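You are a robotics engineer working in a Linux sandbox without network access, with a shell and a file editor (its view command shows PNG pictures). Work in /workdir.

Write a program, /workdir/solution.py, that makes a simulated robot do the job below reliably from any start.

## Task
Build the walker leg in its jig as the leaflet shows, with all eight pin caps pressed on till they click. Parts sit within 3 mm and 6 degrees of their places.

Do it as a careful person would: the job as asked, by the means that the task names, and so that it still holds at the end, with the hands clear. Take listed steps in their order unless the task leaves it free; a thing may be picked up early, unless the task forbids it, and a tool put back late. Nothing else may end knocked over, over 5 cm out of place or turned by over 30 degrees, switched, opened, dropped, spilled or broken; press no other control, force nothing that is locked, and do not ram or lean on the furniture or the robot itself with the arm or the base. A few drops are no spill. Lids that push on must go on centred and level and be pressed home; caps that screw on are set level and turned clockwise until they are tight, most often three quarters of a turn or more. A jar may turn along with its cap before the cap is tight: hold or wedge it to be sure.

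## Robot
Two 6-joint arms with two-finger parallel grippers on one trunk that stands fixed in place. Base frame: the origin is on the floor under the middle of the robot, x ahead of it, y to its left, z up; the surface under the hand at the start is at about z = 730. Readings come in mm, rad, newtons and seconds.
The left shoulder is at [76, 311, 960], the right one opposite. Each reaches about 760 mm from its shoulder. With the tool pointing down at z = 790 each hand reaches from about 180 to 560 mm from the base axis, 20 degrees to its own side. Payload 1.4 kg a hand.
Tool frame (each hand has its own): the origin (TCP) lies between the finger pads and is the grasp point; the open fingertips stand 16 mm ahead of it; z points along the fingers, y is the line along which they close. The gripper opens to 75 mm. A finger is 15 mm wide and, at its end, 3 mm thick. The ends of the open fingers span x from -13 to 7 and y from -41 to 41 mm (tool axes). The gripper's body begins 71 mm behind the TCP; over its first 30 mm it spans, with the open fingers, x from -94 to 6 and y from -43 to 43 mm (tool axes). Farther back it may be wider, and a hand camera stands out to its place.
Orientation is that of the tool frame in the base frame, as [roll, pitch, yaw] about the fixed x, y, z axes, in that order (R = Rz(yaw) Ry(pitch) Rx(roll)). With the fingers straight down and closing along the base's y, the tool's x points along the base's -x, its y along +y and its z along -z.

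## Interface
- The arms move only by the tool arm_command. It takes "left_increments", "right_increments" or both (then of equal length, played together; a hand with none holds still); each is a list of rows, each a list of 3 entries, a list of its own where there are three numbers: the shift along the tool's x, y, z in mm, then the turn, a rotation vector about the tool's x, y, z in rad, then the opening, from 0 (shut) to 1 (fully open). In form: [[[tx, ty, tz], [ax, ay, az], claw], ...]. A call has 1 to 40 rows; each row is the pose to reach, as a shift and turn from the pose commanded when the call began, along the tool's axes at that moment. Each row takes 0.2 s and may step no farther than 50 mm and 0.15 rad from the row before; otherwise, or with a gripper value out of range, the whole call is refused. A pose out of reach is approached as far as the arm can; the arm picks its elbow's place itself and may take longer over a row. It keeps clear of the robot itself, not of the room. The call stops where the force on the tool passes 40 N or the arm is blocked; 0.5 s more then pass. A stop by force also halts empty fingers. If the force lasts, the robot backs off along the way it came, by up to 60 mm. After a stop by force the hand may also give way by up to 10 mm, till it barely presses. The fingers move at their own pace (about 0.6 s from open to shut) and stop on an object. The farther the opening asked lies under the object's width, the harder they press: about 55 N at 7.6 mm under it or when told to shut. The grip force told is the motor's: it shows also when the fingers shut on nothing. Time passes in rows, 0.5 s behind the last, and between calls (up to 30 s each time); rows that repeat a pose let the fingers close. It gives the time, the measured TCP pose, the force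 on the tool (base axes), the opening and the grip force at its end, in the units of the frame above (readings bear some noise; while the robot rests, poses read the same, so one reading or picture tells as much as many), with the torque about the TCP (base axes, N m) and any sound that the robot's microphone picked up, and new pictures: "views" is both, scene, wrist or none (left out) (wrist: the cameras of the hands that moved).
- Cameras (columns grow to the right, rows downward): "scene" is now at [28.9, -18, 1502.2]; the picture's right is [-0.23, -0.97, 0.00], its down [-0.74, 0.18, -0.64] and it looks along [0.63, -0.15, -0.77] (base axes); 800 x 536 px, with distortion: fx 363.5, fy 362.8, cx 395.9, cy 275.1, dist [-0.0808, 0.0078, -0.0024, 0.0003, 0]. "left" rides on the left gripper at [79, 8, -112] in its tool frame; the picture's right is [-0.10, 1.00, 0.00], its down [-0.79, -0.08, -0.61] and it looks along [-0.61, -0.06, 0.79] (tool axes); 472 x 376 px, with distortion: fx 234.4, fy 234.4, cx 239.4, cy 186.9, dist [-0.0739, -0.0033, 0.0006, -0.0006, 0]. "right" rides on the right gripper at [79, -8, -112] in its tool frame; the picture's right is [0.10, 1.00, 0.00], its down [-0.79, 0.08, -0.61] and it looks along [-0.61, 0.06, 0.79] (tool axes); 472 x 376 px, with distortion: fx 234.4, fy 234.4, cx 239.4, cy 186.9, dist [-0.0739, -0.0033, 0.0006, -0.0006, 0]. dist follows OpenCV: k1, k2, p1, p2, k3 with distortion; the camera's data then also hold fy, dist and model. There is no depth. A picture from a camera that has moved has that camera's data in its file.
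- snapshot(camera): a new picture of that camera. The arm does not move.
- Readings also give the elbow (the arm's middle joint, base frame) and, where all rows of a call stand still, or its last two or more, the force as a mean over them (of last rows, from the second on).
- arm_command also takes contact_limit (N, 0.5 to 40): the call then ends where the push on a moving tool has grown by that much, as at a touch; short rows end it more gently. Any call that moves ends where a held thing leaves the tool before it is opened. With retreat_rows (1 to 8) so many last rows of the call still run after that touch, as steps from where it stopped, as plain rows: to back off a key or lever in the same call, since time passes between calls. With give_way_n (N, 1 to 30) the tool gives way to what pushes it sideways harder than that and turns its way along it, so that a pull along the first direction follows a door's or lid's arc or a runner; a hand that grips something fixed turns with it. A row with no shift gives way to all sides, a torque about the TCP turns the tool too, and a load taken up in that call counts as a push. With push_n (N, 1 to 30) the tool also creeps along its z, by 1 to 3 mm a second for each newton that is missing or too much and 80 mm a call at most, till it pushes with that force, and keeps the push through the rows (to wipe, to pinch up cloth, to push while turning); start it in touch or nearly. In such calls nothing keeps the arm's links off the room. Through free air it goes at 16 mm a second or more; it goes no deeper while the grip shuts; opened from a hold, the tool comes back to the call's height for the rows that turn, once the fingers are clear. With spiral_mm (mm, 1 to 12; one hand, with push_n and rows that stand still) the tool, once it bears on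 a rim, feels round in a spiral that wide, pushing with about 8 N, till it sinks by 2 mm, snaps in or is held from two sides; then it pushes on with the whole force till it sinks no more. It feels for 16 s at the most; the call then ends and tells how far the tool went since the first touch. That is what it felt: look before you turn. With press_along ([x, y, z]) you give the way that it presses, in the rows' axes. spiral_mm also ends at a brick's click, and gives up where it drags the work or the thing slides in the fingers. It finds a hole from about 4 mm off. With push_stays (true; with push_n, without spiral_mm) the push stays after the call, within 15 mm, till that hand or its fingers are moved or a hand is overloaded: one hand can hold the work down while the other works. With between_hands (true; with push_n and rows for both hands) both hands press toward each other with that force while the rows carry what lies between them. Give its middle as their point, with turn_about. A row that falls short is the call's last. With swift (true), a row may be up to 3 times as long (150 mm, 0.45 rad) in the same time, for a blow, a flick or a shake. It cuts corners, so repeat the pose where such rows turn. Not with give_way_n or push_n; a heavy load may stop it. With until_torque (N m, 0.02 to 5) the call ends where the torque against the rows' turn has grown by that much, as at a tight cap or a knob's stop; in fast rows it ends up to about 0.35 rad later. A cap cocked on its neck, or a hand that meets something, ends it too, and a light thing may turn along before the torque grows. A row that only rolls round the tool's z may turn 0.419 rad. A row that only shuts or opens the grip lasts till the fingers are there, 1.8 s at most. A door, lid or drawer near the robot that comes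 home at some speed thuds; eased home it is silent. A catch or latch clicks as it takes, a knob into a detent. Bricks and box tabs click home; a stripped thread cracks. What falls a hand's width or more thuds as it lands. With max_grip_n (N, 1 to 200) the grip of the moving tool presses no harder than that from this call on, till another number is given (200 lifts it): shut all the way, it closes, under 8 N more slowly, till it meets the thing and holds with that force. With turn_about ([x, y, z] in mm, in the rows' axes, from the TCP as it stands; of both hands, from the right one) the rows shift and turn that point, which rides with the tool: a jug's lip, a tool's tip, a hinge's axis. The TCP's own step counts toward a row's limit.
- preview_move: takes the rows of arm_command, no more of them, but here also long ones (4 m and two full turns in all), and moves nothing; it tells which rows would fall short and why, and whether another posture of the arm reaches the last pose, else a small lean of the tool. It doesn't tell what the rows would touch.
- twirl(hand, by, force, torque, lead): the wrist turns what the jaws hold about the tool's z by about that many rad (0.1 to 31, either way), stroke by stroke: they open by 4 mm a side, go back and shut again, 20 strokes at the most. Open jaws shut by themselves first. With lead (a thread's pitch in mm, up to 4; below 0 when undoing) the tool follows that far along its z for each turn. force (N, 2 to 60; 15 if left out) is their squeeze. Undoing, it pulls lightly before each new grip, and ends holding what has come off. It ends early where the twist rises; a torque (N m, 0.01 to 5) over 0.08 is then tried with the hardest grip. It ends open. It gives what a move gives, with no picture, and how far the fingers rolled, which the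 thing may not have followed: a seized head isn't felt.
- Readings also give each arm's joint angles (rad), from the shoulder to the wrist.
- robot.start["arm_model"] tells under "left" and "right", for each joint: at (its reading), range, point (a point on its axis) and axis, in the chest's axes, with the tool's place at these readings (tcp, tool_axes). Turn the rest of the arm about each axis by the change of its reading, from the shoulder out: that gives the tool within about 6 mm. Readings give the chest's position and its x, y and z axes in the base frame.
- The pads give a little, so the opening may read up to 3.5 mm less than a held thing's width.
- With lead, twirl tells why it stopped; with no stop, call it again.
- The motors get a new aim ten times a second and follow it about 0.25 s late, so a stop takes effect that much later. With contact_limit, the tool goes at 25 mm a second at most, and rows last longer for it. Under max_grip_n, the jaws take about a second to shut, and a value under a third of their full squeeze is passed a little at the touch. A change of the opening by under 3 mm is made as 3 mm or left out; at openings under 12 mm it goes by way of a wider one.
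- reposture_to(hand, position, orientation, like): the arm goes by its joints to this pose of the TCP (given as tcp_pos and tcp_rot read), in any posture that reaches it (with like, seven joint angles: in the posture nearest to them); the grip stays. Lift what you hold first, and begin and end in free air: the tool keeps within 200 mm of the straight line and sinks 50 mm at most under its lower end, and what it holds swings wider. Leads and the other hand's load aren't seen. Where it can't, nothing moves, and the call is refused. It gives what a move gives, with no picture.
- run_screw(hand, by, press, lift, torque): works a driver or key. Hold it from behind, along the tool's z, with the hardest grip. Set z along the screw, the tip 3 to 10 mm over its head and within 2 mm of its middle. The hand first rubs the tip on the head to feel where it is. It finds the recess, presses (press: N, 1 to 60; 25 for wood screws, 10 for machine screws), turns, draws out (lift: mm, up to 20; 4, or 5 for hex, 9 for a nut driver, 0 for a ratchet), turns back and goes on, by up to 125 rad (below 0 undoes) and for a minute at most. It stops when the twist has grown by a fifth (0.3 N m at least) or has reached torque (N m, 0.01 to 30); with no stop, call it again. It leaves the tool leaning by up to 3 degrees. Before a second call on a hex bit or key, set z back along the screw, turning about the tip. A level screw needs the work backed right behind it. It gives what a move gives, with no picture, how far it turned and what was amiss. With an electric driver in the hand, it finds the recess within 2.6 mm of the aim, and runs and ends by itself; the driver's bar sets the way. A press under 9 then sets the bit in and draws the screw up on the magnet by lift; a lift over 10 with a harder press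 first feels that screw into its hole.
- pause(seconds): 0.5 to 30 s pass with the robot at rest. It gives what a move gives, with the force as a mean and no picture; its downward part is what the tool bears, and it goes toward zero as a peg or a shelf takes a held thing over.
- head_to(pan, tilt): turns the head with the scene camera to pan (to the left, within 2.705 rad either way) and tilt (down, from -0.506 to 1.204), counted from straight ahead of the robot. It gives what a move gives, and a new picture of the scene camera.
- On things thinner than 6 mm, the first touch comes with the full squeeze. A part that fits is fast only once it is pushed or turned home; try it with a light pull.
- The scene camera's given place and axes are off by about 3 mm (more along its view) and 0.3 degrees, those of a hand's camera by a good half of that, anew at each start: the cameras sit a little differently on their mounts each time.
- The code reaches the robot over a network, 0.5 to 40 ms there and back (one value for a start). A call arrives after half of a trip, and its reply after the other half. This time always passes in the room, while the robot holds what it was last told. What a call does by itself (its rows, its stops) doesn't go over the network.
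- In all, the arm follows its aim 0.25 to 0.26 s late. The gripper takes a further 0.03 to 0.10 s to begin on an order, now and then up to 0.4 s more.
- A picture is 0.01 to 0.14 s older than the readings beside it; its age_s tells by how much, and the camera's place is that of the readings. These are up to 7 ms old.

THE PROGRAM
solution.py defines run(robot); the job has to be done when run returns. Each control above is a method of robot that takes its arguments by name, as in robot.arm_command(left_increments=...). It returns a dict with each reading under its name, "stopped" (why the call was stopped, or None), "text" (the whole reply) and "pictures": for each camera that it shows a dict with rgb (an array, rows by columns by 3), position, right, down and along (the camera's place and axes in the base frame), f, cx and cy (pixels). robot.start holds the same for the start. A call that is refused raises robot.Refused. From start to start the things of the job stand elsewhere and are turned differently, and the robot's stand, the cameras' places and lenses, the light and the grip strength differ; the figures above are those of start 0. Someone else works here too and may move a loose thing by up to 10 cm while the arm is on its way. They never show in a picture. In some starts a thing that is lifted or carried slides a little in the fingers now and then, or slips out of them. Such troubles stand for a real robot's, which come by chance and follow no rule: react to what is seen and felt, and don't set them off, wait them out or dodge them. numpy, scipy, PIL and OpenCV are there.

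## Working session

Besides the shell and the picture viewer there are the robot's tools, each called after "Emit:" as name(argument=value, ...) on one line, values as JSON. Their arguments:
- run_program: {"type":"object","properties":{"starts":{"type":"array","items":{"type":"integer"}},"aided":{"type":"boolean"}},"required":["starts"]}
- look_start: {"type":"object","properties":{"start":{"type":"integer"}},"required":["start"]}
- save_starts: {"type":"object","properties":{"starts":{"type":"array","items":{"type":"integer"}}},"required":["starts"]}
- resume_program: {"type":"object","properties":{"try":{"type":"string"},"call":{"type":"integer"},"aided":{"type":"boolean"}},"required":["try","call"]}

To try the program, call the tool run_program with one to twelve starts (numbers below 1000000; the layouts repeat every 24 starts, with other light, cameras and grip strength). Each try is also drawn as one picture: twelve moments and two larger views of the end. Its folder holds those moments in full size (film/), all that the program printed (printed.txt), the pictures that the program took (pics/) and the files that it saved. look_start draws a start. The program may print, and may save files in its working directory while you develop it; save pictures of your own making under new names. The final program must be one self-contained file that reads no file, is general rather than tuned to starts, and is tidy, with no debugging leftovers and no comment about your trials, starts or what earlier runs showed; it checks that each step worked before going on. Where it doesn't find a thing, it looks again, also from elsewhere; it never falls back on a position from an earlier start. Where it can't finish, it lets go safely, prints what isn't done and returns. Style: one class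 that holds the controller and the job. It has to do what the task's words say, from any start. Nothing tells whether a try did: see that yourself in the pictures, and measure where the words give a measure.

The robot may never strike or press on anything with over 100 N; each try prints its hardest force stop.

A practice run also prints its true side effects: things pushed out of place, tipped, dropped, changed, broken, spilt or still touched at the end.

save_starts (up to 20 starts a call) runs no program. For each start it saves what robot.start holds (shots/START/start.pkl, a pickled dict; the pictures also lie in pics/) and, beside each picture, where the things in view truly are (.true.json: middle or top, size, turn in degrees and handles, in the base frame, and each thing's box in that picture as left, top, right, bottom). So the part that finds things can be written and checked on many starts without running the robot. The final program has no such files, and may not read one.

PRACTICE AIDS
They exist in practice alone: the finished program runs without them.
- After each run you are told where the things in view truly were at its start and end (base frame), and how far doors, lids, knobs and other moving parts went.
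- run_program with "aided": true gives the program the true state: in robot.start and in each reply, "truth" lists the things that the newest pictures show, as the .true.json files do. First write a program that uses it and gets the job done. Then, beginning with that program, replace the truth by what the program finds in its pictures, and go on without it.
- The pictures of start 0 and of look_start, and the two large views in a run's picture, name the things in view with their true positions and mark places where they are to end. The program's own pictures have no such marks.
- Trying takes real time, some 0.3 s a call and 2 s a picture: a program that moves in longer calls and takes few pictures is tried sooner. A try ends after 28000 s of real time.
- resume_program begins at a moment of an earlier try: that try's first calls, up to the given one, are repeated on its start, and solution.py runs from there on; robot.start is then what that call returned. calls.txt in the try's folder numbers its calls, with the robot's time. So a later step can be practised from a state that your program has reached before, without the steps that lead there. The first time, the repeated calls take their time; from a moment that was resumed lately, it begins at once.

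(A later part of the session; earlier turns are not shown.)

```bash
cd /workdir && cat src/40_plan.py src/45_survey.py src/55_entry.py
```

```text
# ---------------------------------------------------------------- how the parts can be held and laid down

PAD = np.array([1.0, 0.0, 11.0])


def inside(body, T, points, margin):
    """For each pose in the body's frame, whether any of the points moved by it lies over the margin deep in the body."""
    hit = np.zeros(len(T), bool)
    for corners in body.corners:
        plan, bottom, top = np.zeros((480, 480), np.uint8), corners[0, 2], corners[-1, 2]
        fill(plan, corners[:len(corners) // 2, :2] * 4 + 240)
        plan = (cv2.erode if margin > 0 else cv2.dilate)(plan, disc(round(4 * abs(margin))))
        for k in batches(np.arange(len(T)), 2000):
            p = apply(T[k], points)
            hit[k] |= ((at(plan, p[..., :2] * 4 + 240) > 0) & (p[..., 2] > bottom + margin) & (p[..., 2] < top - margin)).any(1)
    return hit


def pinches(body, centre, skew, axis, low, high, penalty=0.0):
    """Tool poses in a part's frame that close along an axis, or skew to it, on the box from low to high; with widths and costs."""
    low, high, a = np.array(low, float), np.array(high, float), np.eye(3)[axis]
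    width, middle, half = (high - low) @ a, (low + high) / 2, (high - low) / 2 * (1 - a)
    face = middle + grid(*[np.linspace(-h, h, int(min(2 * h, 30)) + 1) for h in half])
    whole = np.prod(2 * np.delete(half, axis))
    steps = [np.linspace(-h, h, 7) * min(0.9, 28 / h) if h > 9.5 else 1.5 * (h > 0) * np.arange(-int(h / 1.5 + 1.4), h / 1.5 + 1.4) for h in half]
    base = np.c_[np.cross(a, np.roll(a, 1)), a, np.roll(a, 1)]
    R = np.vstack([about(axis, np.arange(48) * np.pi / 24) @ base @ about(2, flip) @ rot(skew) for flip in (0, np.pi)])
    grasps, costs = [], []
    for spot in middle + grid(*map(np.unique, steps)):
        G = pose(spot - R @ PAD, R)
        x, _, z = np.moveaxis([apply(inv(G), face + side * width * a) for side in (-0.5, 0.5)], -1, 0)
        touch = ((z < 16) & (z > -12) & (x < 7) & (x > -4.5 - 0.85 * (16 - z))).all(0)
        share = touch.mean(1) * whole / min(150, 0.75 * whole)
        lever = touch @ face / np.maximum(touch.sum(1), 1)[:, None] - centre
        enough = share > (0.13 if skew.any() else 0.25)
        grasps.append(G[enough])
        costs.append((4 * np.maximum(1 - share, 0) ** 2 + (norm(np.cross(lever, a)) / 16) ** 2)[enough])
    G, width = np.vstack(grasps), width + 12 * norm(skew)
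    hits, grazes = (inside(body, G, fingers(width + play, along(FINGER[:5], 3)), margin) for play, margin in ((1, 0.25), (11, -2.5)))
    return G[~hits], np.full((~hits).sum(), width), (np.concatenate(costs) + penalty + 3 * grazes + 25 * skew @ skew)[~hits]


def all_pinches(body, centre, boxes, skews=np.zeros((1, 3))):
    return [np.concatenate(a) for a in zip(*[pinches(body, centre, skew, *box) for box in boxes for skew in skews])]


def makeshifts(kind):
    """Grasps that are good only for moving a part: on a pin or another narrow place, with the fingers square to it or not."""
    if kind.makeshifts is None:
        pins = [(axis, (x - 3, y - 3, 17), (x + 3, y + 3, 30)) for x, y in PINS.get(kind.name, [])[:2] for axis in (0, 1)]
        skews = np.vstack([np.zeros(3)] + [size * about(1, np.arange(8) * np.pi / 4) @ X for size in (0.2, 0.4, 0.6)])
        kind.makeshifts = [a[::len(kind.symmetries) // 12 + 1] for a in all_pinches(kind.body, kind.centre, pins or kind.boxes, skews)]
    return kind.makeshifts


def resting(body, R):
    """The pose of a body turned by R with its lowest point on the ground and its middle over the origin."""
    p = body.hull @ R.T
    return pose(-np.r_[(p.min(0) + p.max(0))[:2] / 2, p[:, 2].min()], R)


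def kind_of(name, centre, boxes, symmetries=(np.eye(3),), lays=(np.eye(3),), sides=(), topples=()):
    """All that is known of a kind of part.

    boxes: where it can be pinched; lays: the attitudes it may be put down in; sides: others that it may be found in;
    topples: further leans from which it falls into the first of these.
    """
    body, centre = SHAPES[name], np.array(centre, float)
    grasps, widths, costs = all_pinches(body, centre, boxes)
    return Record(name=name, body=body, centre=centre, boxes=boxes, grasps=grasps, widths=widths, costs=costs, makeshifts=None,
                  radius=norm(body.hull[:, :2]).max(), rests=[resting(body, R) for R in (*lays, *sides)],
                  symmetries=np.array([pose(centre, R) @ pose(-centre) for R in symmetries]),
                  lays=[(resting(body, R), resting(body, R), 12.0 * (R[2, 2] < 0.5)) for R in lays]
                  + [(resting(body, R), resting(body, lays[0]), 2.0 + 3 * np.arccos(R[2, 2])) for R in topples])


def catalogue():
    quarter, half, upright = np.pi / 2, np.pi, np.eye(3)
    block = dict(lays=[upright] + [about(axis, a) for axis in (0, 1) for a in (-quarter, quarter)], sides=[about(0, half)],
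                 topples=[about(axis, a) for axis in (0, 1) for a in (-0.5, -0.25, 0.25, 0.5)])
    kinds = [
        kind_of('hip', (0.5, 0, 8), [(0, (-24.5, -17, 0), (24.5, 17, 16)), (1, (-15, -27, 0), (24, 27, 16))], **block),
        kind_of('knee', (0, 0, 8), [(0, (-26, -20, 0), (26, 20, 16)), (1, (-20, -27, 0), (20, 27, 16))], (upright, about(2, half)), **block),
        kind_of('foot', (0, -8, 8), [(0, (-20, -36, 0), (20, -20, 16), 0.3), (0, (-20, -5, 0), (20, 11, 16)),
                                     (1, (-17, -39.5, 0), (1, 14.5, 16))], **block),
        kind_of('sole', (3, -3, 8), [(0, (-9, -22, 0), (9, -4, 16)), (0, (0.4, -2, 0), (9, 38, 16), 0.5),
                                     (1, (-9, -23, 0), (-2, -3, 16), 2), (2, (0.4, -36, 0), (9, 36, 16), 1)],
                lays=(upright, about(1, quarter)), sides=(about(0, half), about(0, -0.21) @ about(1, -quarter)),
                topples=[about(1, a) for a in (-0.8, -0.4, 0.35)] + [about(0, a) for a in (-0.25, 0.25)]),
        kind_of('cap', (0, 0, 6), [(1, (-3, -7, 1.5), (3, 7, 12)), (2, (-5, -5, 0), (5, 5, 12), 2)], about(2, np.arange(24) * half / 12),
                lays=(upright, about(1, quarter)), topples=[about(axis, a) for axis in (0, 1) for a in (-0.3, 0.3)])]
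    for name in ('thigh', 'shin'):
        kinds.append(kind_of(name, (0, 0, 4), [(1, (-36, -7, 0), (36, 7, 8)), (2, (-30, -7, 0), (30, 7, 8), 1)],
                             [upright] + [about(axis, half) for axis in range(3)], sides=(about(0, quarter),),
                             topples=[about(0, a) for a in (-0.85, -0.4, 0.4, 0.85)] + [about(1, a) for a in (-0.25, 0.25)]))
    return {kind.name: kind for kind in kinds}


# ---------------------------------------------------------------- room for the hand

def relief_pixels(points):
    return points[..., :2] + [0, 750]


def relief_of(patches):
    """Maps of the height of what stands on the table, from (outline, height) patches, with wider and wider margins."""
    heights = np.full((1500, 950), TABLE, np.float32)
    for ring, height in sorted(patches, key=lambda patch: patch[1]):
        fill(heights, relief_pixels(ring), float(height))
    return Record(sharp=cv2.dilate(heights, disc(1)), near=cv2.dilate(heights, disc(4)), blunt=cv2.dilate(heights, np.ones((19, 19), np.uint8)))


def patches_of(body, T):
    if T[2, 2] > 0.995:
        return [(p, p[:, 2].max()) for p in (apply(T, c[len(c) // 2:]) for c in body.corners)]
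    return [(convex(p[:, :2]), p[:, 2].max()) for p in (apply(T, c) for c in body.corners)]


def headroom(heights, points):
    ground = at(heights, relief_pixels(points)) if np.ndim(heights) else heights
    return (points[..., 2] - ground).min(-1)


def finger_points(T, width, outline):
    sides = np.repeat([-0.5, 0.5], 2 * len(outline))[:, None]
    return apply(T, fingers(0, outline)) + sides * (np.minimum(width, OPEN)[..., None] * T[..., :3, 1])[..., None, :]


def hand_room(relief, T, width):
    """Height of the fingertips, and of the rest of the hand, over what lies below them."""
    return (headroom(relief.sharp, finger_points(T, width, FINGER_END)),
            np.minimum(headroom(relief.blunt, finger_points(T, width, FINGER_ROOT)), headroom(relief.blunt, apply(T, HAND_BODY))))


def cramped(relief, T, width):
    """Whether fingertips that are a few mm out of place could land on something."""
    return headroom(relief.near, finger_points(T, width, FINGER_END)) < -1


FLAT = Record(sharp=0.0, near=0.0, blunt=0.0)
TIGHT_PLAY, AMPLE_PLAY = 11.0, 18.0  # by how much more than a part's width the fingers open


def room_cost(relief, T, width, slack=0.0, press=0.0):
    """Cost of the closeness of a hand to the things around while it opens from a width.

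    slack is room that is granted, and press is how far the arm may yield where the open fingertips touch.
    """
    tips, body = np.minimum(hand_room(relief, T, width), np.add(hand_room(relief, T, width + TIGHT_PLAY), press)) + slack
    cost = (np.maximum(2.5 - tips, 0) / 1.5) ** 2 + (np.maximum(14 - body, 0) / 7) ** 2
    cost += sum(cramped(relief, shifted(T, slack * Z), width + play) for play in (TIGHT_PLAY, AMPLE_PLAY))
    return np.where((tips > 0.5) & (body > 3.5), cost, np.inf)


def posture_cost(side, error, T, rise, care=1.0):
    """Cost of the postures that tool poses call for, there and so much higher; infinite where there is none."""
    cost = np.full(T.shape[:-2], np.inf)
    down = T[..., 2, 2] < -0.5
    T = T[down]
    q, above = joints_for(side, T, error, TYPICAL_LOAD), joints_for(side, shifted(T, rise * Z), error, TYPICAL_LOAD)
    margin, trunk = np.minimum(reach_margin(q), reach_margin(above) + 0.02), trunk_gap(T)
    price = (care * (2.5 * np.arccos(np.minimum(-T[:, 2, 2], 1)) ** 2 + (np.maximum(1.1 - q[:, 2], 0) / 0.5) ** 2)
             + (np.maximum(0.2 - margin, 0) / 0.12) ** 2 + (np.maximum(35 - trunk, 0) / 20) ** 2 + (np.maximum(q[:, 2] - 2.55, 0) / 0.2) ** 2)
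    price += (stretch(q) + stretch(above)) / 8
    cost[down] = np.where((margin > 0.035) & (trunk > -5), price, np.inf)
    return cost


TYPICAL_LOAD = np.array([0, 1.05, 0.45, 0.03, 0, 0])
REGRASP_COST = 6.0


def cheapest_of_each_turn(grasps, costs):
    order = np.argsort(costs)[:np.isfinite(costs).sum()]
    return order[np.sort(np.unique(np.round(grasps[order, :3, 1:3].reshape(-1, 6), 3) + 0.0, axis=0, return_index=True)[1])][:40]


def seats_of_leg():
    """Each part's seat in the jig's frame, in the leaflet's order."""
    seats = [(name, pose((*SEATS[name], POCKET_FLOOR))) for name in ('hip', 'knee', 'foot', 'sole')]
    pins = np.vstack([np.add(PINS[name], SEATS[name]) for name in ('hip', 'knee', 'foot')])
    for name, i in (('thigh', 0), ('thigh', 1), ('shin', 4), ('shin', 5)):
        dx, dy = pins[i + 2] - pins[i]
        seats.append((name, pose((*(pins[i] + pins[i + 2]) / 2, BLOCK_TOP), about(2, np.arctan2(dy, dx)))))
    seats += [('cap', pose((*pin, LINK_TOP))) for pin in pins]
    return [Record(name=name, T=T, place=None, tried=[]) for name, T in seats]


# ---------------------------------------------------------------- finding things on the table

CELL = 2.0
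CELLS = grid(np.arange(130, 860, CELL), np.arange(-750, 750, CELL)).reshape(-1, 750, 2)
HUES = {'knee': (0.36, 0.17), 'foot': (0.08, 0.14), 'thigh': (-0.38, 0.17), 'shin': (np.pi, 0.4)}
CREDIBLE = {'hip': 0.52, 'knee': 0.52, 'foot': 0.5, 'sole': 0.36, 'thigh': 0.38, 'shin': 0.38, 'cap': 0.38}
FOOTPRINTS = {'hip': (42, 42), 'knee': (42, 42), 'foot': (54, 30), 'sole': (70, 10), 'thigh': (76, 9), 'shin': (90, 9)}


def tints(rgb):
    """Brightness, greenness and warmth of colours, on a logarithmic scale."""
    return np.log(np.float32(rgb) + 8) @ np.float32([(1 / 3, -0.5, 1), (1 / 3, 1, 0), (1 / 3, -0.5, -1)])


def ramp(value, low, high):
    return np.clip((value - low) / (high - low), 0, 1)


def likeness(tint, name):
    """How well tints agree with the colour of a kind of part."""
    vivid = norm(tint[..., 1:])
    if name not in HUES:
        return ramp(vivid, 0.45, 0.25)
    hue, spread = HUES[name]
    off = np.angle((tint[..., 2] + 1j * tint[..., 1]) * np.exp(-1j * hue))
    return ramp(vivid, 0.3, 0.7) * np.exp(-0.5 * (off / spread) ** 2)


def greenness(tint):
    return ramp(tint[..., 1], 0.07, 0.14) * (np.abs(tint[..., 2]) < 0.4)


def window(board, xy, reach):
    """Cells about a place, in rows along the board's sides."""
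    u, v = (np.arange(-r, r + 1, CELL) for r in np.broadcast_to(reach, 2))
    return (xy + grid(u, v) @ board[:2, :2].T).reshape(len(u), len(v), 2)


def from_above(view, cells, z):
    """The picture's tints over the cells at a height, which cells it shows, and their pixels."""
    points = np.dstack([cells, np.full(cells.shape[:2], z)])
    pixels = np.float32(project(view, points))
    shown = at(view.free, pixels) & (unit(points - view.T[:3, 3]) @ view.T[:3, 2] > 0.58)
    return tints(cv2.remap(view.rgb, pixels, None, cv2.INTER_LINEAR)), shown, pixels


def beyond(T, size, xy):
    """How far places lie beyond the sides of a rectangle about a pose, along each of its axes."""
    return np.abs((xy - T[:2, 3]) @ T[:2, :2]) - np.divide(size, 2)


def stencil(size, yaw):
    reach = np.ceil(norm(np.array(size)) / 2 / CELL) * CELL
    line = np.arange(-reach, reach + 1, CELL)
    return np.float32(ramp(-beyond(pose(R=about(2, yaw)), size, grid(line, line)), -CELL / 2, CELL / 2).prod(-1)).reshape(len(line), -1)


def best_rectangle(weights, size, z):
    """The pose of the rectangle that covers the most weight, and the mean weight under it."""
    def best(yaws):
        sums = [cv2.filter2D(np.float32(weights), -1, stencil(size, yaw), borderType=cv2.BORDER_CONSTANT) for yaw in yaws]
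        k = np.argmax([s.max() for s in sums])
        return yaws[k], sums[k]

    yaw, sums = best(best(np.arange(0, np.pi, np.pi / 18))[0] + np.linspace(-0.1, 0.1, 17))
    return pose((*CELLS[sums > sums.max() - 0.5].mean(0), z), about(2, yaw)), sums.max() * CELL ** 2 / np.prod(size)


def levelled(T, z):
    return pose((*T[:2, 3], z), about(2, np.arctan2(T[1, 0], T[0, 0])))


def find_board(view):
    tint, shown, _ = from_above(view, CELLS, BOARD)
    board, share = best_rectangle((greenness(tint) - 0.3) * shown, BOARD_SIZE, BOARD)
    return board if share > 0.15 else None


def find_jig(view, board, built):
    """The jig's pose as the head camera shows it, or None."""
    tint, shown, _ = from_above(view, CELLS, BOARD + 10)
    weights = np.where((beyond(board, BOARD_SIZE, CELLS).max(-1) < 0) & shown, 0.6 - greenness(tint), 0)
    T, share = best_rectangle(weights, JIG_SIZE, BOARD)
    prior = belief((5, 5, 0.3), (0.002, 0.002, 0.03))
    found = max((fit(view, built, T @ pose(R=about(2, yaw)), prior, (3, 3) + FINE) for yaw in (0, np.pi)), key=lambda f: f.score)
    return levelled(found.T, BOARD) if share > 0.25 and found.score > 0.2 else None


def silhouette(view, bodies, grow=0):
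    """The pixels that the bodies, each a (shape, pose), cover."""
    mask = np.zeros(view.free.shape, np.uint8)
    for body, T in bodies:
        for corners in body.corners:
            lower, upper = np.split(project(view, apply(T, corners)), 2)
            for polygon in (lower, upper, *np.stack([lower, upper, np.roll(upper, 1, 0), np.roll(lower, 1, 0)], 1)):
                fill(mask, polygon)
    return (cv2.dilate if grow > 0 else cv2.erode)(mask, disc(abs(grow))) > 0


def oddness(tint, shown):
    """How much each cell differs both from its row and from its column, as the long edges of board and table do not."""
    differences = []
    for axis in (0, 1):
        padded = np.pad(np.where(shown[..., None], tint, np.inf), [(48, 48) if i == axis else (0, 0) for i in range(3)], constant_values=np.inf)
        line = np.sort([np.take(padded, k + np.arange(tint.shape[axis]), axis) for k in range(0, 97, 6)], 0)
        ground = np.take_along_axis(line, np.isfinite(line).sum(0)[None] // 2 % 17, 0)[0]
        differences.append(norm((tint - ground) * [1, 3, 1]))
    return ramp(np.minimum(*differences), 0.06, 0.22) * shown


def find_leads(view, cells, board, standing, names):
    """Places where a picture suggests loose parts of these kinds, the likeliest first."""
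    tint, shown, pixels = from_above(view, cells, BOARD + 7)
    tint = cv2.GaussianBlur(tint, (0, 0), 0.6)
    shown &= ~at(silhouette(view, standing, 2), pixels)
    vivid = cv2.dilate(np.uint8(norm(tint[..., 1:]) > 0.55), disc(3)) > 0
    green = np.float32(greenness(tint) * (shown & ~vivid))[..., None] + 1e-4
    lighter, greener, _ = np.moveaxis(tint - cv2.GaussianBlur(green * tint, (0, 0), 20) / cv2.GaussianBlur(green, (0, 0), 20)[..., None], -1, 0)
    grey = oddness(tint, shown) * ramp(-greener, 0.03, 0.09) * ~vivid if {'hip', 'sole'} & set(names) else 0
    shade = {'hip': grey * ramp(lighter, 0, 0.3), 'sole': grey * ramp(lighter, 0.8, 0.45)}
    leads = []
    for name in names:
        if name == 'cap':
            light = cv2.GaussianBlur(tint[..., 0], (0, 0), 1.2)
            ring = np.sort([np.roll(light, np.round(7.5 * about(2, a)[:2, 0]).astype(int), (0, 1)) for a in np.arange(12) * np.pi / 6], 0)
            score = (np.minimum(ring[1] - light, 0.7) * 1.4 + 0.1 * (ring[6] - light)) * likeness(cv2.blur(tint, (5, 5)), name)
            score *= ramp(cv2.blur(lighter, (3, 3)), 0.3, -0.1)
        else:
            match, size = np.float32(likeness(tint, name) * shade.get(name, 1) * shown), FOOTPRINTS[name]
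            score = np.full(match.shape, -1.0)
            for yaw in np.arange(0, np.pi, np.pi / (4 if size[1] > 20 else 14)):
                core, near, far = (stencil(np.add(size, grow), yaw) for grow in (0, 26, 44))
                core, near, far = ((cv2.filter2D(match, -1, k, borderType=cv2.BORDER_CONSTANT), k.sum()) for k in (core, near, far))
                score = np.maximum(score, core[0] / core[1] - 1.5 * (far[0] - near[0]) / (far[1] - near[1]))
        score = score * shown * ramp(beyond(board, BOARD_SIZE, cells).max(-1), 140, 40)
        peaks = score * (score >= cv2.dilate(score, disc(5)))
        for _ in range(14 if name == 'cap' else 5):
            i = np.unravel_index(peaks.argmax(), peaks.shape)
            if peaks[i] > 0.15:
                leads.append(Record(name=name, xy=cells[i], score=peaks[i]))
            peaks[norm(cells - cells[i]) < (13 if name == 'cap' else 24)] = 0
    return sorted(leads, key=lambda lead: -lead.score)


def ways_to_lie(kind, R, xy, platforms):
    """How a part turned by R may lie about a place: flat on a platform, flat beside it or tipped over an edge of it.

    A platform is (pose, size, height of its top, height of the ground). Gives attitudes, heights and beliefs.
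    """
    for T, size, top, ground in platforms:
        out = beyond(T, size, xy)
        if out.max() < 15:
            yield R, top, belief((6, 6, 1.5), (0.015, 0.015, 0.1))
        if out.max() > -10 and ground == TABLE:
            yield R, ground, belief((6, 6, 1.5), (0.015, 0.015, 0.1))
        for axis in (0, 1):
            away = T[:3, axis] * np.sign((xy - T[:2, 3]) @ T[:2, axis])
            half = np.ptp(kind.body.hull @ R.T @ away) / 2
            if -15 < out[axis] < half + 10 and out[1 - axis] < 15 and half > 10:
                tilt = np.arcsin(min((top - ground) / (half + np.clip(out[axis], 0.1 * half, 0.9 * half)), 0.6))
                yield rot(tilt * np.cross(Z, away)) @ R, ground, belief((6, 6, 2.5), (0.05, 0.12, 0.1), np.c_[away, np.cross(Z, away), Z])


def misfit(kind, T, platforms):
    """By how many mm a part in a pose would sink into a platform or have its weight on the wrong side of an edge."""
    points, centre = apply(T, kind.body.hull), apply(T, [kind.centre])[0]
    lowest, worst = points[:, 2].min(), 0.0
    for P, size, top, ground in platforms:
        out = beyond(P, size, centre[:2]).max()
        if abs(lowest - top) < 5:
            worst = max(worst, out)
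        elif lowest < top:
            worst = max(worst, -out, np.minimum(top - points[:, 2] - 1.5, -beyond(P, size, points[:, :2]).max(1)).max())
    return worst


def in_line(view, T, centre, point):
    """T shifted, at its height, so that the camera sees its centre in line with a point."""
    eye, centre = view.T[:3, 3], apply(T, [centre])[0]
    return shifted(T, eye + (point - eye) * (centre[2] - eye[2]) / (point[2] - eye[2]) - centre)


def board_tint(view, pixel):
    """The tint of the board near a pixel."""
    tint = tints(view.rgb[::4, ::4])
    far = norm(grid(*[np.arange(0, n, 4) for n in view.free.shape])[:, ::-1] - pixel).reshape(tint.shape[:2])
    weights = greenness(tint) * (norm(tint[..., 1:]) < 0.45) / (far + 20) ** 3 + 1e-12
    return np.tensordot(weights, tint, 2) / weights.sum()


def colour_match(view, kind, T):
    """How well the colours within and about a part's outline agree with it."""
    inner, near, far = (silhouette(view, [(kind.body, T)], grow) & view.free for grow in (-2, 2, 5))
    if not inner.any() or not (far & ~near).any():
        return 0.0
    inner, outer = tints(view.rgb[inner]), tints(view.rgb[far & ~near])
    if kind.name in HUES:
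        return ramp(likeness(inner, kind.name).mean() - likeness(outer, kind.name).mean(), 0.1, 0.45)
    lighter, greener, warmer = (inner - board_tint(view, project(view, T[:3, 3]))).T
    if kind.name == 'hip':
        return ramp(np.median(lighter), 0.25, 0.52)
    if kind.name == 'cap':
        return ramp(np.median(lighter), 0.45, 0.18) * ramp(np.median(outer[:, 0]) - np.percentile(inner[:, 0], 15), 0.05, 0.25)
    return (ramp(np.percentile(lighter, 90), 0.9, 0.62) * ramp(np.percentile(greener, 85), -0.03, -0.08)
            * ramp(np.percentile(np.abs(warmer), 70), 0.17, 0.08))


def appraise(view, kind, T, prior, platforms, others, least_colour=0.0):
    """Fits a part near a pose; the fit's merit tells how well edges, colours and support agree."""
    found = fit(view, [(kind.body, np.eye(4))], T, prior, (4, 3) + FINE, others)
    merit = (found.score + found.all_round) / 2 * max(colour_match(view, kind, found.T), least_colour)
    merit -= 0.03 * max(misfit(kind, found.T, platforms) - 1.5, 0)
    return Record(kind=kind, name=kind.name, T=found.T, xy=apply(found.T, [kind.centre])[0, :2], merit=merit)


def refind(view, thing, spread, others, least_colour=0.0):
    """Fits a part that was seen before and may seem to lie off by about so many mm."""
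    kind, cap = thing.kind, thing.name == 'cap'
    prior = belief((spread, spread, 1 if cap else 1.6), (0.012, 0.012, 0.02 * spread))
    swung = slide(view, [(kind.body, np.eye(4))], thing.T, int(3 * spread))[0]
    starts = thing.T, in_line(view, thing.T, kind.centre, apply(swung, [kind.centre])[0])
    return max((appraise(view, kind, T, prior, (), others, least_colour) for T in starts), key=lambda found: found.merit)


CAP_ATTITUDES = [np.eye(3)] + [about(2, yaw) @ about(1, np.pi / 2) for yaw in np.arange(12) * np.pi / 12]


def reversed_cap(view, T):
    """How much a dark middle in the end that the camera faces, or the lack of one, speaks for a cap being the other way round."""
    facing = T[:3, 2] @ unit(view.T[:3, 3] - T[:3, 3])
    rings = [np.c_[circle(0, 0, r), np.full(24, 12.0 * (facing > 0))] for r in (1.5, 4.8)]
    middle, rim = (tints(at(view.rgb, project(view, apply(T, ring))))[:, 0].mean() for ring in rings)
    return (rim - middle - 0.08 - 0.1 * abs(T[2, 2])) * np.sign(facing) * (abs(facing) > 0.45)


def overlap(a, b):
    """Whether two finds claim the same place."""
    return any(cv2.pointPolygonTest(convex(apply(one.T, one.kind.body.hull)[:, :2]), tuple(other.xy), True) > -3 for one, other in ((a, b), (b, a)))


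def identify(view, kind, xy, rests, platforms, others):
    """The ways in which a part of a kind may lie about a place, as fits, the likeliest first."""
    fits = []
    for number, rest in enumerate(rests):
        alike = (kind.symmetries[:, :3, :3] @ rest[2, :3] @ rest[2, :3] > 0.999).sum()
        families = {}
        for yaw in np.arange(0, 2 * np.pi / alike - 1e-6, min(5 / kind.radius, 0.2)):
            for R, level, prior in ways_to_lie(kind, about(2, yaw) @ rest[:3, :3], xy, platforms):
                T = in_line(view, shifted(resting(kind.body, R), (*xy, level)), kind.centre, np.r_[xy, BOARD + 7])
                swung, vote = slide(view, [(kind.body, np.eye(4))], T, 7 if kind.name == 'cap' else 20)
                T = in_line(view, T, kind.centre, apply(swung, [kind.centre])[0])
                families.setdefault((level, R[2] @ rest[2, :3] > 0.999), []).append((vote - 0.01 * misfit(kind, T, platforms), T, prior))
        for family in families.values():
            for _, T, prior in sorted(family, key=lambda guess: -guess[0])[:3]:
                fits.append(appraise(view, kind, T, prior, platforms, others))
                fits[-1].merit -= 0.06 * (number > 0)
    return sorted(fits, key=lambda found: -found.merit)


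# ---------------------------------------------------------------- how each part goes into its seat

SOLE_PROUD = 10.0  # the fingers let go of the sole this far over its seat, for the foot is in their way


def corner(x, y, toward=None, lean=None):
    """A way in for a part without a lead-in.

    The part comes tilted by lean about its lowest corner and off toward the middle of its pocket;
    it is then slid toward the pocket's corner and set level.
    """
    toward = unit(np.sign([x, y, 0.0]) if toward is None else np.array(toward))
    return Record(low=np.array([x, y, 0.0]), toward=toward, lean=0.085 * np.cross(Z, toward) if lean is None else np.array(lean))


STRAIGHT = Record(low=np.zeros(3), toward=np.zeros(3), lean=np.zeros(3))

# depth: how far the part sinks from the first touch; home: how far over its seat it is surely in; push: in newtons.
ENTRIES = {
    'hip': Record(depth=5, home=3.2, push=7, ways=[corner(x, y * side) for x, y in ((-20, 22.5), (24, 26.5)) for side in (-1, 1)]),
    'knee': Record(depth=5, home=3.2, push=7, ways=[corner(x, y) for x in (-24, 24) for y in (-25, 25)]),
    'foot': Record(depth=5, home=3.2, push=7, ways=[corner(-19, -38.5), corner(-19, 13.5)]),
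    'sole': Record(depth=16, home=13, push=5, ways=[corner(-9, -3, (-0.8, 1, 0), (-0.1, 0, 0)), corner(-9, -23, (-0.8, -1, 0), (0.1, 0, 0))]),
    'thigh': Record(depth=15, home=5, push=5, ways=[STRAIGHT]),
    'shin': Record(depth=15, home=5, push=5, ways=[STRAIGHT]),
    'cap': Record(depth=7, home=3.5, push=5, ways=[STRAIGHT]),
}
CLICK_FORCES = (22, 28)


def first_touch(seat, depth, way):
    """The pose in which a part first meets its seat."""
    T = shifted(seat, depth * Z)
    low = apply(T, [way.low])[0]
    return pose(low - 3.2 * seat[:3, :3] @ way.toward, rot(seat[:3, :3] @ way.lean)) @ pose(-low) @ T
```

```bash
cd /workdir && cat src/60_arms.py src/70_seeing.py
```

```text
class Setback(Exception):
    """A step did not work out; the part has to be looked for again."""


class Missing(Setback):
    """A whole search found no part of the wanted kind."""


class LegBuilder:
    """Controls both arms and does the job."""

    def __init__(self, robot):
        self.robot = robot
        self.arms = [Record(name=name, side=side, error=ERROR_MEAN.copy(), doubt=np.diag(ERROR_SPREAD ** 2), q=None,
                            lag=0.0, trail=np.zeros(6), claw=1.0, held=None, calibrated=False, parked=False)
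                     for name, side in (('left', 1), ('right', -1))]
        self.heard = ''
        self.note(robot.start)
        for arm in self.arms:
            arm.aim = arm.q
            arm.mount = inv(forward(arm.side, arm.q)) @ make_view(robot.start['pictures'][arm.name]).T
        self.kinds, self.seats = catalogue(), seats_of_leg()
        self.jig, self.jig_doubt = None, np.zeros(3)
        self.board = self.rough_board = None
        self.bare = np.zeros(CELLS.shape[:2], bool)  # where the board was seen to be empty
        self.loose, self.leads = [], []  # parts that were made out, and places where there may be one
        self.shunned, self.regrasps = [], 0  # tool poses at which a step failed; parts laid down since a seat was filled
        self.upset = set()  # kinds of which a part may lie any way up
        self.busy, self.unheard = None, 0  # the arm at work; caps that sit on their pins but gave no click

    # ------------------------------------------------------------ readings

    def note(self, reply):
        """Takes in the readings of a reply."""
        for arm in self.arms:
            read = pose(reply[arm.name + '_tcp_pos'], Rotation.from_euler('xyz', reply[arm.name + '_tcp_rot']).as_matrix())
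            q = inverse(arm.side, read)
            moved = np.zeros(6) if arm.q is None else q - arm.q
            arm.lag = np.clip(arm.lag - moved[0], -SHOULDER_PLAY, SHOULDER_PLAY)
            keep = np.ones(30)
            keep[REST] = np.exp(-norm(moved) / 0.5)
            arm.error *= keep
            arm.doubt = arm.doubt * np.outer(keep, keep) + np.diag((1 - keep ** 2) * ERROR_SPREAD ** 2)
            arm.q, arm.load, arm.width = q, gravity(arm.side, q), reply[arm.name + '_gripper_width']
        self.heard += str(reply.get('heard') or '')
        return reply

    def tool(self, arm, error=None):
        """Where the tool truly is."""
        return true_tool(arm.side, arm.q + np.r_[arm.lag, np.zeros(5)], arm.error if error is None else error, arm.load)

    def camera(self, arm, error=None):
        error = arm.error if error is None else error
        return self.tool(arm, error) @ nudged(arm.mount, error[MOUNT])

    def grip(self, arm):
        """The held part's pose in the tool's frame."""
        return nudged(arm.mount, arm.error[MOUNT]) @ arm.held.seen

    def carried(self, arm):
        return self.camera(arm) @ arm.held.seen

    # ------------------------------------------------------------ moving

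    def joints(self, arm, T):
        load = gravity(arm.side, joints_for(arm.side, T, arm.error))
        return joints_for(arm.side, T, arm.error, load) - np.r_[arm.lag, np.zeros(5)]

    def steer(self, arm, T, force=np.zeros(3), point=None):
        """The joint aim that holds the tool at T while it exerts a force at a point."""
        q = self.joints(arm, T)
        aim = inverse(arm.side, nudged(forward(arm.side, q), arm.trail))
        return aim if point is None else aim + leverage(arm.side, q, point) @ force / STIFFNESS

    def play(self, arm, steps):
        """Moves through the steps, each a joint aim and the least number of rows to get there."""
        aims, arm.parked = [arm.aim], False
        for goal, rows in steps:
            goal = np.clip(goal, LIMITS[0] + 0.004, LIMITS[1] - 0.004)
            joints = np.linspace(aims[-1], goal, 9)
            path = forward(arm.side, joints)
            strides = np.array([gap(A, B) for A, B in zip(path, path[1:])]) * 8
            need = max(norm(strides[:, :3]).max() / 42, norm(strides[:, 3:]).max() / 0.13, np.abs(goal - aims[-1]).max() / 0.14,
                       8 * np.abs(np.diff(stretch(joints))).max())
            aims += list(np.linspace(aims[-1], goal, max(rows, int(need) + 1) + 1)[1:])
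        aims = np.array(aims[1:])
        while len(aims):
            rows = inv(forward(arm.side, arm.aim)) @ forward(arm.side, aims[:40])
            turns = Rotation.from_matrix(rows[:, :3, :3]).as_rotvec()
            count = np.argmax(np.r_[norm(turns), 4] > 2.8)
            increments = [[T[:3, 3].tolist(), turn.tolist(), float(arm.claw)] for T, turn in zip(rows[:count], turns)]
            reply = self.note(self.robot.arm_command(**{arm.name + '_increments': increments}, views='none'))
            arm.aim, aims = aims[count - 1], aims[count:]
            if reply['stopped']:
                arm.aim = arm.q
                raise Setback(reply['stopped'])
            if 'out of reach' in reply['text']:
                self.log('OUT OF REACH ' + reply['text'][-300:].replace('\n', ' | '))
                arm.aim = arm.q
                return

    def move(self, arm, T, rows=1):
        arm.trail = np.zeros(6)
        self.play(arm, [(self.joints(arm, T), rows)])

    def lower(self, arm, T, height):
        """Comes down slowly to a height over T, and learns by how much the tool trails its aim."""
        goal = self.steer(arm, nudged(T, height * slant(arm.side, self.as_read(arm, T))))
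        far = norm(gap(forward(arm.side, arm.aim), forward(arm.side, goal))[:3])
        brisk = [(goal + (arm.aim - goal) * 9 / far, int(far / 14))] if far > 14 else []
        self.play(arm, brisk + [(goal, 3)])
        arm.trail = gap(forward(arm.side, arm.q), forward(arm.side, arm.aim))

    def hover(self, arm, T, height):
        """Travels to over T and comes down to a height."""
        self.travel(arm, nudged(T, (height + 17) * slant(arm.side, self.as_read(arm, T))))
        self.lower(arm, T, height)

    def lift(self, arm, height, rows=4):
        """Goes straight up, and a little toward the shoulder where the arm would be stretched."""
        tool = self.tool(arm)
        up = shifted(tool, height * unit(Z - tool[2, 1] * tool[:3, 1] * (arm.held is None)))
        goals = shifted(up, np.arange(20)[:, None] * unit((shoulder(arm.side) - tool[:3, 3]) * [1, 1, 0]))
        bent = joints_for(arm.side, goals, arm.error, arm.load)[:, 2] > min(arm.q[2], STRETCHED)
        self.move(arm, goals[bent.argmax() if bent.any() else -1], rows)

    def as_read(self, arm, T):
        return forward(arm.side, self.joints(arm, T))

    def set_opening(self, arm, width, rows=3):
        arm.claw = np.clip(width / OPEN, 0, 1)
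        self.play(arm, [(arm.aim, rows)])

    def travel(self, arm, T):
        """Goes up as far as need be, across and down to T."""
        def truly(q):
            return stand(arm.side, arm.error) @ forward(arm.side, q + arm.error[OFFSET] + arm.error[SAG] * arm.load)

        end, relief = self.joints(arm, T), self.relief(floor=BOARD + 24)
        q = np.linspace(arm.q, end, int(np.abs(end - arm.q).max() / 0.1) + 2)
        line, lift = truly(q), np.zeros((len(q), 3))
        load = apply(self.grip(arm), arm.held.kind.body.points[::4]) if arm.held else np.zeros((1, 3))
        least = min(20, *trunk_gap(line[[0, -1]]))
        for _ in range(4):
            poses = truly(q)
            room = np.minimum(np.min(hand_room(relief, poses, arm.width), 0), headroom(relief.blunt, apply(poses, load)))
            want = np.c_[np.maximum(least - trunk_gap(poses), 0), np.zeros(len(q)), np.clip(28 - room, 0, 120)]
            if want.max() < 3:
                break
            lift += cv2.dilate(want, np.ones((5, 1), np.uint8))
            q = np.clip(joints_for(arm.side, shifted(line, lift), arm.error, arm.load), LIMITS[0] + 0.03, LIMITS[1] - 0.03)
        arm.trail = np.zeros(6)
        self.play(arm, [(aim, 1) for aim in (*q[int(lift[0, 2] == 0):], end)])
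        if norm(gap(forward(arm.side, arm.q), forward(arm.side, arm.aim))[:3]) > 25:
            arm.aim = arm.q
            raise Setback('the arm did not get there')

    def park(self, arm):
        if not arm.parked:
            self.travel(arm, pose([250, 480 * arm.side, 980], tool_turn(0)))
            arm.parked = True

    # ------------------------------------------------------------ seeing the jig

    def look(self, arm):
        reply = self.robot.snapshot(camera=arm.name)
        self.heard += str(reply.get('heard') or '')
        view = make_view(reply['pictures'][arm.name])
        view.T = self.camera(arm)
        mask_hand(view, self.tool(arm), arm.width, 2 if arm.held else 4)
        return view

    @property
    def built(self):
        """The jig and the parts in it, each a (shape, pose in the jig's frame)."""
        return [(SHAPES['jig'], np.eye(4))] + [(SHAPES[seat.name], seat.place) for seat in self.seats if seat.place is not None]

    def standing(self):
        return [(body, self.jig @ T) for body, T in self.built]

    def screens(self, thing):
        """What may hide a loose part."""
        return self.standing() + [(SHAPES['board'], self.board)] * int(thing.T[2, 3] < BOARD - 2.5)

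    def survey(self):
        """Parks the arms and finds the board, the jig and leads to the loose parts with the head camera."""
        for arm in self.arms:
            self.park(arm)
        for pan, tilt in ((0.0, 1.05), (0.25, 0.95), (-0.25, 1.15)):
            view = make_view(self.robot.head_to(pan=pan, tilt=tilt)['pictures']['scene'])
            board = find_board(view)
            jig = None if board is None else find_jig(view, board, self.built)
            if jig is not None:
                break
        else:
            raise Setback('the jig was not found')
        if self.jig is None:
            self.jig, self.board, self.rough_board = jig, board, board
        elif norm(gap(self.jig, jig) * [1, 1, 1, 150, 150, 150]) > 8:
            self.log('JIG MOVED', gap(self.jig, jig))
            self.jig, self.jig_doubt = jig, np.array([25, 25, 4e-4])
        self.note_bare(view)
        self.leads = find_leads(view, window(board, board[:2, 3], BOARD_SIZE / 2 + 130), board, self.standing(), self.wanted())
        self.leads = [lead for lead in self.leads if not self.explained(lead, self.loose)]
        self.log('survey ' + ' '.join('%s%s%.2f' % (lead.name, lead.xy.round(), lead.score) for lead in self.leads if lead.score > 0.3))

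    def learn(self, arm, miss, noise):
        """Corrects the arm's errors and the jig's pose by a measurement, miss(errors, jig), unless it is too unlikely."""
        def jig(state):
            return nudged(self.jig, np.r_[state[30:32], 0, 0, 0, state[32]])

        state = before = np.r_[arm.error, 0, 0, 0]
        doubt = np.diag(np.r_[np.zeros(30), self.jig_doubt])
        doubt[:30, :30] = arm.doubt
        for _ in range(3):
            r, *others = (miss(s[:30], jig(s)) for s in (state, *(state + 1e-5 * np.eye(33))))
            J = (np.array(others) - r).T / 1e-5
            S = J @ doubt @ J.T + noise
            gain = doubt @ J.T @ np.linalg.inv(S)
            r = r + J @ (before - state)
            state = before - gain @ r
        self.chi = r @ np.linalg.solve(S, r)  # DEBUG
        if r @ np.linalg.solve(S, r) > 16 + 4 * len(r):
            return False
        doubt -= gain @ S @ gain.T
        arm.error, arm.doubt, self.jig, self.jig_doubt = state[:30], doubt[:30, :30], jig(state), np.diag(doubt)[30:]
        return True

    def sight_jig(self, arm, view, search=False):
        """Finds the jig in a hand camera's picture; learns the arm's errors from it, and how the jig has shifted."""
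        others = [(arm.held.kind.body, self.carried(arm))] if arm.held else []
        if search:
            starts = [slide(view, self.built, self.jig @ pose(R=about(2, a)), 40)[0] for a in np.radians([-6, -3, 0, 3, 6])]
            found = max((fit(view, self.built, T, belief(15, 0.1), (9, 9) + COARSE, others) for T in starts + [self.jig]), key=lambda f: f.score)
        else:
            found = fit(view, self.built, self.jig, belief(3, 0.015), (5, 4) + FINE, others)
        view.matched = found.score if found.count >= 40 else 1.0
        view.jig = 'jig %.2f n%d' % (found.score, found.count)  # DEBUG
        if found.score < 0.3 or found.count < 40:
            return False
        seen = inv(view.T) @ found.T
        learnt = self.learn(arm, lambda error, jig: gap(jig, self.camera(arm, error) @ seen), 1.5 * np.linalg.inv(found.info))
        view.jig += ' chi%.0f' % self.chi  # DEBUG
        view.T = self.camera(arm)
        return learnt

    def regain_jig(self, arm):
        """Looks for the jig where it may have been pushed to: from above it, and then with the head."""
        for _ in range(2):
            self.jig_doubt = self.jig_doubt + [100, 100, 2e-3]
            T, cost = self.vantages(arm, apply(self.jig, [(0, 0, 15)])[0], 280)
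            self.travel(arm, T[cost.argmin()])
            view = self.look(arm)
            if self.sight_jig(arm, view, search=True):
                self.log('regained ' + view.jig)
                return
            self.survey()
        raise Setback('the jig is lost')

    def vantages(self, arm, target, far):
        """Tool poses from which the hand's camera has a point in clear view from so far or farther, and a cost for each."""
        *turns, extra = grid(np.arange(24) * np.pi / 12, np.linspace(-0.4, 0.8, 7), (-0.4, -0.2, 0, 0.2, 0.4), (0, 45, 100)).T
        R = tool_turn(*turns)
        T = pose(target - R @ arm.mount[:3, 3] - (far + extra)[:, None] * (R @ SIGHT), R)
        cost = posture_cost(arm.side, arm.error, T, 0, 0.3) + ((np.arccos(-R[:, 2] @ SIGHT) - 0.45) / 0.35) ** 2
        cost += np.maximum(40 - trunk_gap(T), 0) / 10 + extra / 25
        return T, np.where(np.min(hand_room(self.relief(floor=BOARD + 20), T, OPEN), 0) > 22, cost, np.inf)

    def use(self, arm):
        """Makes an arm the one that works: the other goes out of the way, and its own errors are learnt."""
        if self.busy not in (None, arm):
            self.park(self.busy)
        self.busy = arm
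        if not arm.calibrated:
            self.calibrate(arm)

    def calibrate(self, arm):
        """Looks at the jig from far, then in postures that differ as much as may be."""
        centre, arm.claw, sightings = apply(self.jig, [(0, 0, 15)])[0], 1.0, 0
        T, cost = self.vantages(arm, centre, 310)
        poses = [T[cost.argmin()]]
        T, cost = self.vantages(arm, centre, 235)
        T = T[cost < cost.min() + 2.2]
        q = joints_for(arm.side, T, arm.error, TYPICAL_LOAD) * [1, 1, 1, 1, 1.3, 0.45]
        chosen = [norm(q - q.mean(0)).argmin()]
        for _ in range(6):
            chosen.append(norm(q[:, None] - q[chosen]).min(1).argmax())
        for T in poses + [T[i] for i in chosen[:1] + sorted(chosen[1:], key=lambda i: q[i, 5])]:
            self.travel(arm, T)
            view = self.look(arm)
            sightings += self.sight_jig(arm, view, search=True)
            self.note_bare(view)
            self.log('cal %s %d %s' % (arm.name, sightings, view.jig))
        arm.calibrated = sightings > 3
        if not arm.calibrated:
            arm.error, arm.doubt = ERROR_MEAN.copy(), np.diag(ERROR_SPREAD ** 2)
            self.survey()
            raise Setback('the jig was not seen')

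    def check_grip(self, arm, view, first=False):
        """Finds how the part sits in the fingers, and whether it has slid since the first look."""
        held, axes = arm.held, self.tool(arm)[:3, :3]
        body, T, cap = [(held.kind.body, np.eye(4))], view.T @ held.anchor, held.kind.name == 'cap' and held.firm
        prior = belief((1, 2, 1), (0.01, 0.02, 0.02), axes) if first or not cap else belief((0.3, 0.3, 0.6), 0.01, T[:3, :3])
        found = fit(view, body, T, prior, (5, 4) * first + FINE, self.standing(), self.carried(arm))
        if found.score < 0.85 * held.score:
            turns, spread = (np.outer((-0.15, 0.15), Y), (0.02, 0.2, 0.02)) if held.firm else (0.3 * np.vstack([np.eye(3), -np.eye(3)]), 0.2)
            prior = belief((0.4, 0.4, 4), 0.01, T[:3, :3]) if cap else belief((5, 2, 4), spread, axes)
            pad = self.tool(arm) @ pose(PAD)
            starts = [shifted(T, d * Z) for d in (0, -4, 3)]
            if not cap:
                starts += [pad @ pose(R=rot(turn)) @ inv(pad) @ T for turn in turns] + [shifted(T, d * axes[:, 0]) for d in (-5, 5)]
            slid = max((fit(view, body, T, prior, COARSE[2 * cap:], self.standing(), start) for start in starts), key=lambda f: f.score)
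            self.log('  slid? %.2f -> %.2f' % (found.score, slid.score), gap(self.grip(arm), inv(self.tool(arm)) @ slid.T))
            if slid.score > found.score + 0.1:
                found, first = slid, True
        held.seen = inv(view.T) @ found.T
        if first:
            held.anchor, held.score = held.seen, max(found.score, 0.65)
        return found.score

    # ------------------------------------------------------------ finding parts

    def wanted(self):
        return [name for name in self.kinds if self.open_seats(name)]

    def note_bare(self, view):
        tint, shown, _ = from_above(view, CELLS, BOARD)
        self.bare[shown] = cv2.blur(np.float32(greenness(tint)), (3, 3))[shown] > 0.4

    def explained(self, lead, things):
        return any(thing.name == lead.name and norm(thing.xy - lead.xy) < 10 + 0.3 * thing.kind.radius for thing in things)

    def look_at(self, xy, far, unlike=()):
        """A picture of a place on the table from close by, unlike earlier views; None if no hand gets there."""
        options = []
        for arm in self.arms:
            T, cost = self.vantages(arm, np.r_[xy, BOARD + 5], far)
            cost += 0.4 * np.abs(joints_for(arm.side, T, arm.error, TYPICAL_LOAD) - arm.q).max(1) * (arm is self.busy)
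            cost += 1.5 * (arm is not self.busy) - arm.side * np.clip(xy[1] / 60, -2, 2)
            for view in unlike:
                cost += 4 * np.exp(-norm(T[:, :3, :3] @ SIGHT - unit(np.r_[xy, BOARD] - view.T[:3, 3])) ** 2 / 0.25)
            options.append((cost.min(), arm, T[cost.argmin()]))
        cost, arm, T = min(options, key=lambda option: option[0])
        if cost == np.inf:
            return None
        self.use(arm)
        arm.claw = 1.0
        self.travel(arm, T)
        view = self.look(arm)
        self.sight_jig(arm, view)
        return view

    def inspect(self, target, unlike, thorough):
        """Looks closely at a thing or a lead and takes stock there."""
        self.leads = [lead for lead in self.leads if lead is not target]
        view = self.look_at(target.xy, 205, unlike)
        if view is None:
            self.loose = [thing for thing in self.loose if thing is not target]
        else:
            self.take_stock(view, target, thorough)
        return view

    def examine(self, cap):
        """Settles from several sides how a cap lies that may have fallen over, for one view can deceive."""
        kind, views, fits = cap.kind, [], []
        level = apply(cap.T, kind.body.hull)[:, 2].min()
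        for _ in range(3):
            view = self.look_at(cap.xy, 175, views)
            if view is None:
                return
            guesses = [Record(kind=kind, name='cap', T=shifted(resting(kind.body, R), (*cap.xy, level))) for R in CAP_ATTITUDES]
            views.append(view)
            fits.append([refind(view, guess, 4, self.screens(guess), 0.7) for guess in guesses])
            self.log('', None, view, None, 'cap')
        merits = np.array([[found.merit for found in row] for row in fits])
        k = (merits.mean(0) + 0.03 * (np.arange(len(CAP_ATTITUDES)) == 0)).argmax()
        cap.T = fits[merits[:, k].argmax()][k].T
        self.log('examine %d up %s lying %s holes %s' % (k, merits[:, 0].round(2), merits[:, 1 + merits.mean(0)[1:].argmax()].round(2), np.round([reversed_cap(view, row[k].T) for view, row in zip(views, fits)], 2)))
        if sum(reversed_cap(view, row[k].T) * row[k].merit for view, row in zip(views, fits)) > 0:
            cap.T = cap.T @ pose(12 * Z, about(0, np.pi))
        if cap.T[2, 2] < 0.9:
            self.upset.add('cap')

    def take_stock(self, view, target, thorough):
        """Makes out the parts about a target, if thorough also on the jig, and forgets what the picture does not bear out."""
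        standing = self.standing()
        found = fit(view, [(SHAPES['board'], np.eye(4))], self.rough_board, belief((5, 5, 1), (0.002, 0.002, 0.008)), COARSE, standing)
        self.board = levelled(found.T, BOARD) if found.score > 0.3 else self.rough_board
        platforms = [(self.board, BOARD_SIZE, BOARD, TABLE), (self.jig, JIG_SIZE, BOARD + JIG_TOP, BOARD)]
        self.note_bare(view)

        def in_view(item):
            ring = np.c_[circle(*item.xy, 0.7 * self.kinds[item.name].radius + 6, 8), np.full(8, BOARD + 7)]
            return norm(item.xy - target.xy) < 110 and at(view.free, project(view, ring)).all()

        finds = [refind(view, thing, 4, self.screens(thing)) for thing in self.loose if in_view(thing) or thing is target]
        finds = [thing for thing in finds if thing.merit > CREDIBLE[thing.name] + 0.1]
        leads = find_leads(view, window(self.board, target.xy, 190), self.board, standing[thorough:], self.wanted())
        leads = [lead for lead in leads if lead.score > 0.25 and norm(lead.xy - target.xy) < 110 and not self.explained(lead, finds)]
        if not any(lead.name == target.name and norm(lead.xy - target.xy) < 8 for lead in leads):
            leads.append(target)
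        for lead in leads:
            kind = self.kinds[lead.name]
            usual = lead.name in ('hip', 'knee', 'foot') and lead.name not in self.upset
            finds += identify(view, kind, lead.xy, kind.rests[:1] if usual else kind.rests, platforms, standing)[:1]
        self.log('stock %s %s %s: ' % (target.name, target.xy.round(), view.jig) + ' '.join('%s%s%.2f/%d' % (t.name, t.xy.round(), t.merit, np.degrees(np.arccos(min(t.T[2, 2], 1)))) for t in finds if t.merit > 0.3))
        for thing in finds:
            thing.fresh = norm(thing.xy - target.xy) < 50
        finds = [thing for thing in finds if thing.merit > CREDIBLE[thing.name]]
        finds += [thing for thing in self.loose if not in_view(thing) and thing is not target]
        self.loose = []
        for thing in sorted(finds, key=lambda thing: {'cap': 0.45, 'sole': 0.2}.get(thing.name, 0) - thing.merit):
            if not any(overlap(thing, other) for other in self.loose):
                self.loose.append(thing)
        self.leads = [lead for lead in self.leads if not self.explained(lead, self.loose) and not (in_view(lead) and norm(lead.xy - target.xy) < 60)]
        self.log('', None, view, None, 'stock')

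    def failures_at(self, xy):
        return sum(norm(T[:2, 3] - xy) < 40 for T in self.shunned)

    def promise(self, item):
        """How likely a thing or a lead is to yield the wanted part with little trouble."""
        worth = item.merit + 0.15 * item.fresh if hasattr(item, 'merit') else 0.65 * min(item.score, 1)
        return worth - 0.1 * min(self.failures_at(item.xy), 4) + (0.08 * np.tanh(self.busy.side * item.xy[1] / 80) if self.busy else 0)

    def find(self, name):
        """A loose part of a kind, just seen from close by. Looks at what is known, then with the head, then all over the board."""
        for thing in self.loose:
            thing.fresh = False
        for stage in ('known', 'head', 'sweep'):
            if stage == 'head':
                self.survey()
                self.upset.add(name)
            if stage == 'sweep':
                places = apply(self.board, grid(np.linspace(-360, 360, 7), (-150, 0, 150), [0]))
                places = np.vstack([apply(self.jig, grid((-100, 0, 100), [0], [0])), places])
                self.leads += [Record(name=name, xy=p[:2], score=0.2) for p in places]
            view, looks = None, 0
            while options := [item for item in self.loose + self.leads if item.name == name]:
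                best = max(options, key=self.promise)
                fresh = getattr(best, 'fresh', False)
                if fresh and (best.merit > CREDIBLE[name] + 0.1 or looks > 2):
                    return best
                if stage == 'known' and self.promise(best) < 0.2:
                    break
                view, looks = self.inspect(best, [view] if fresh and view else [], stage == 'sweep'), looks + 1
        raise Missing('no %s was found' % name)
```

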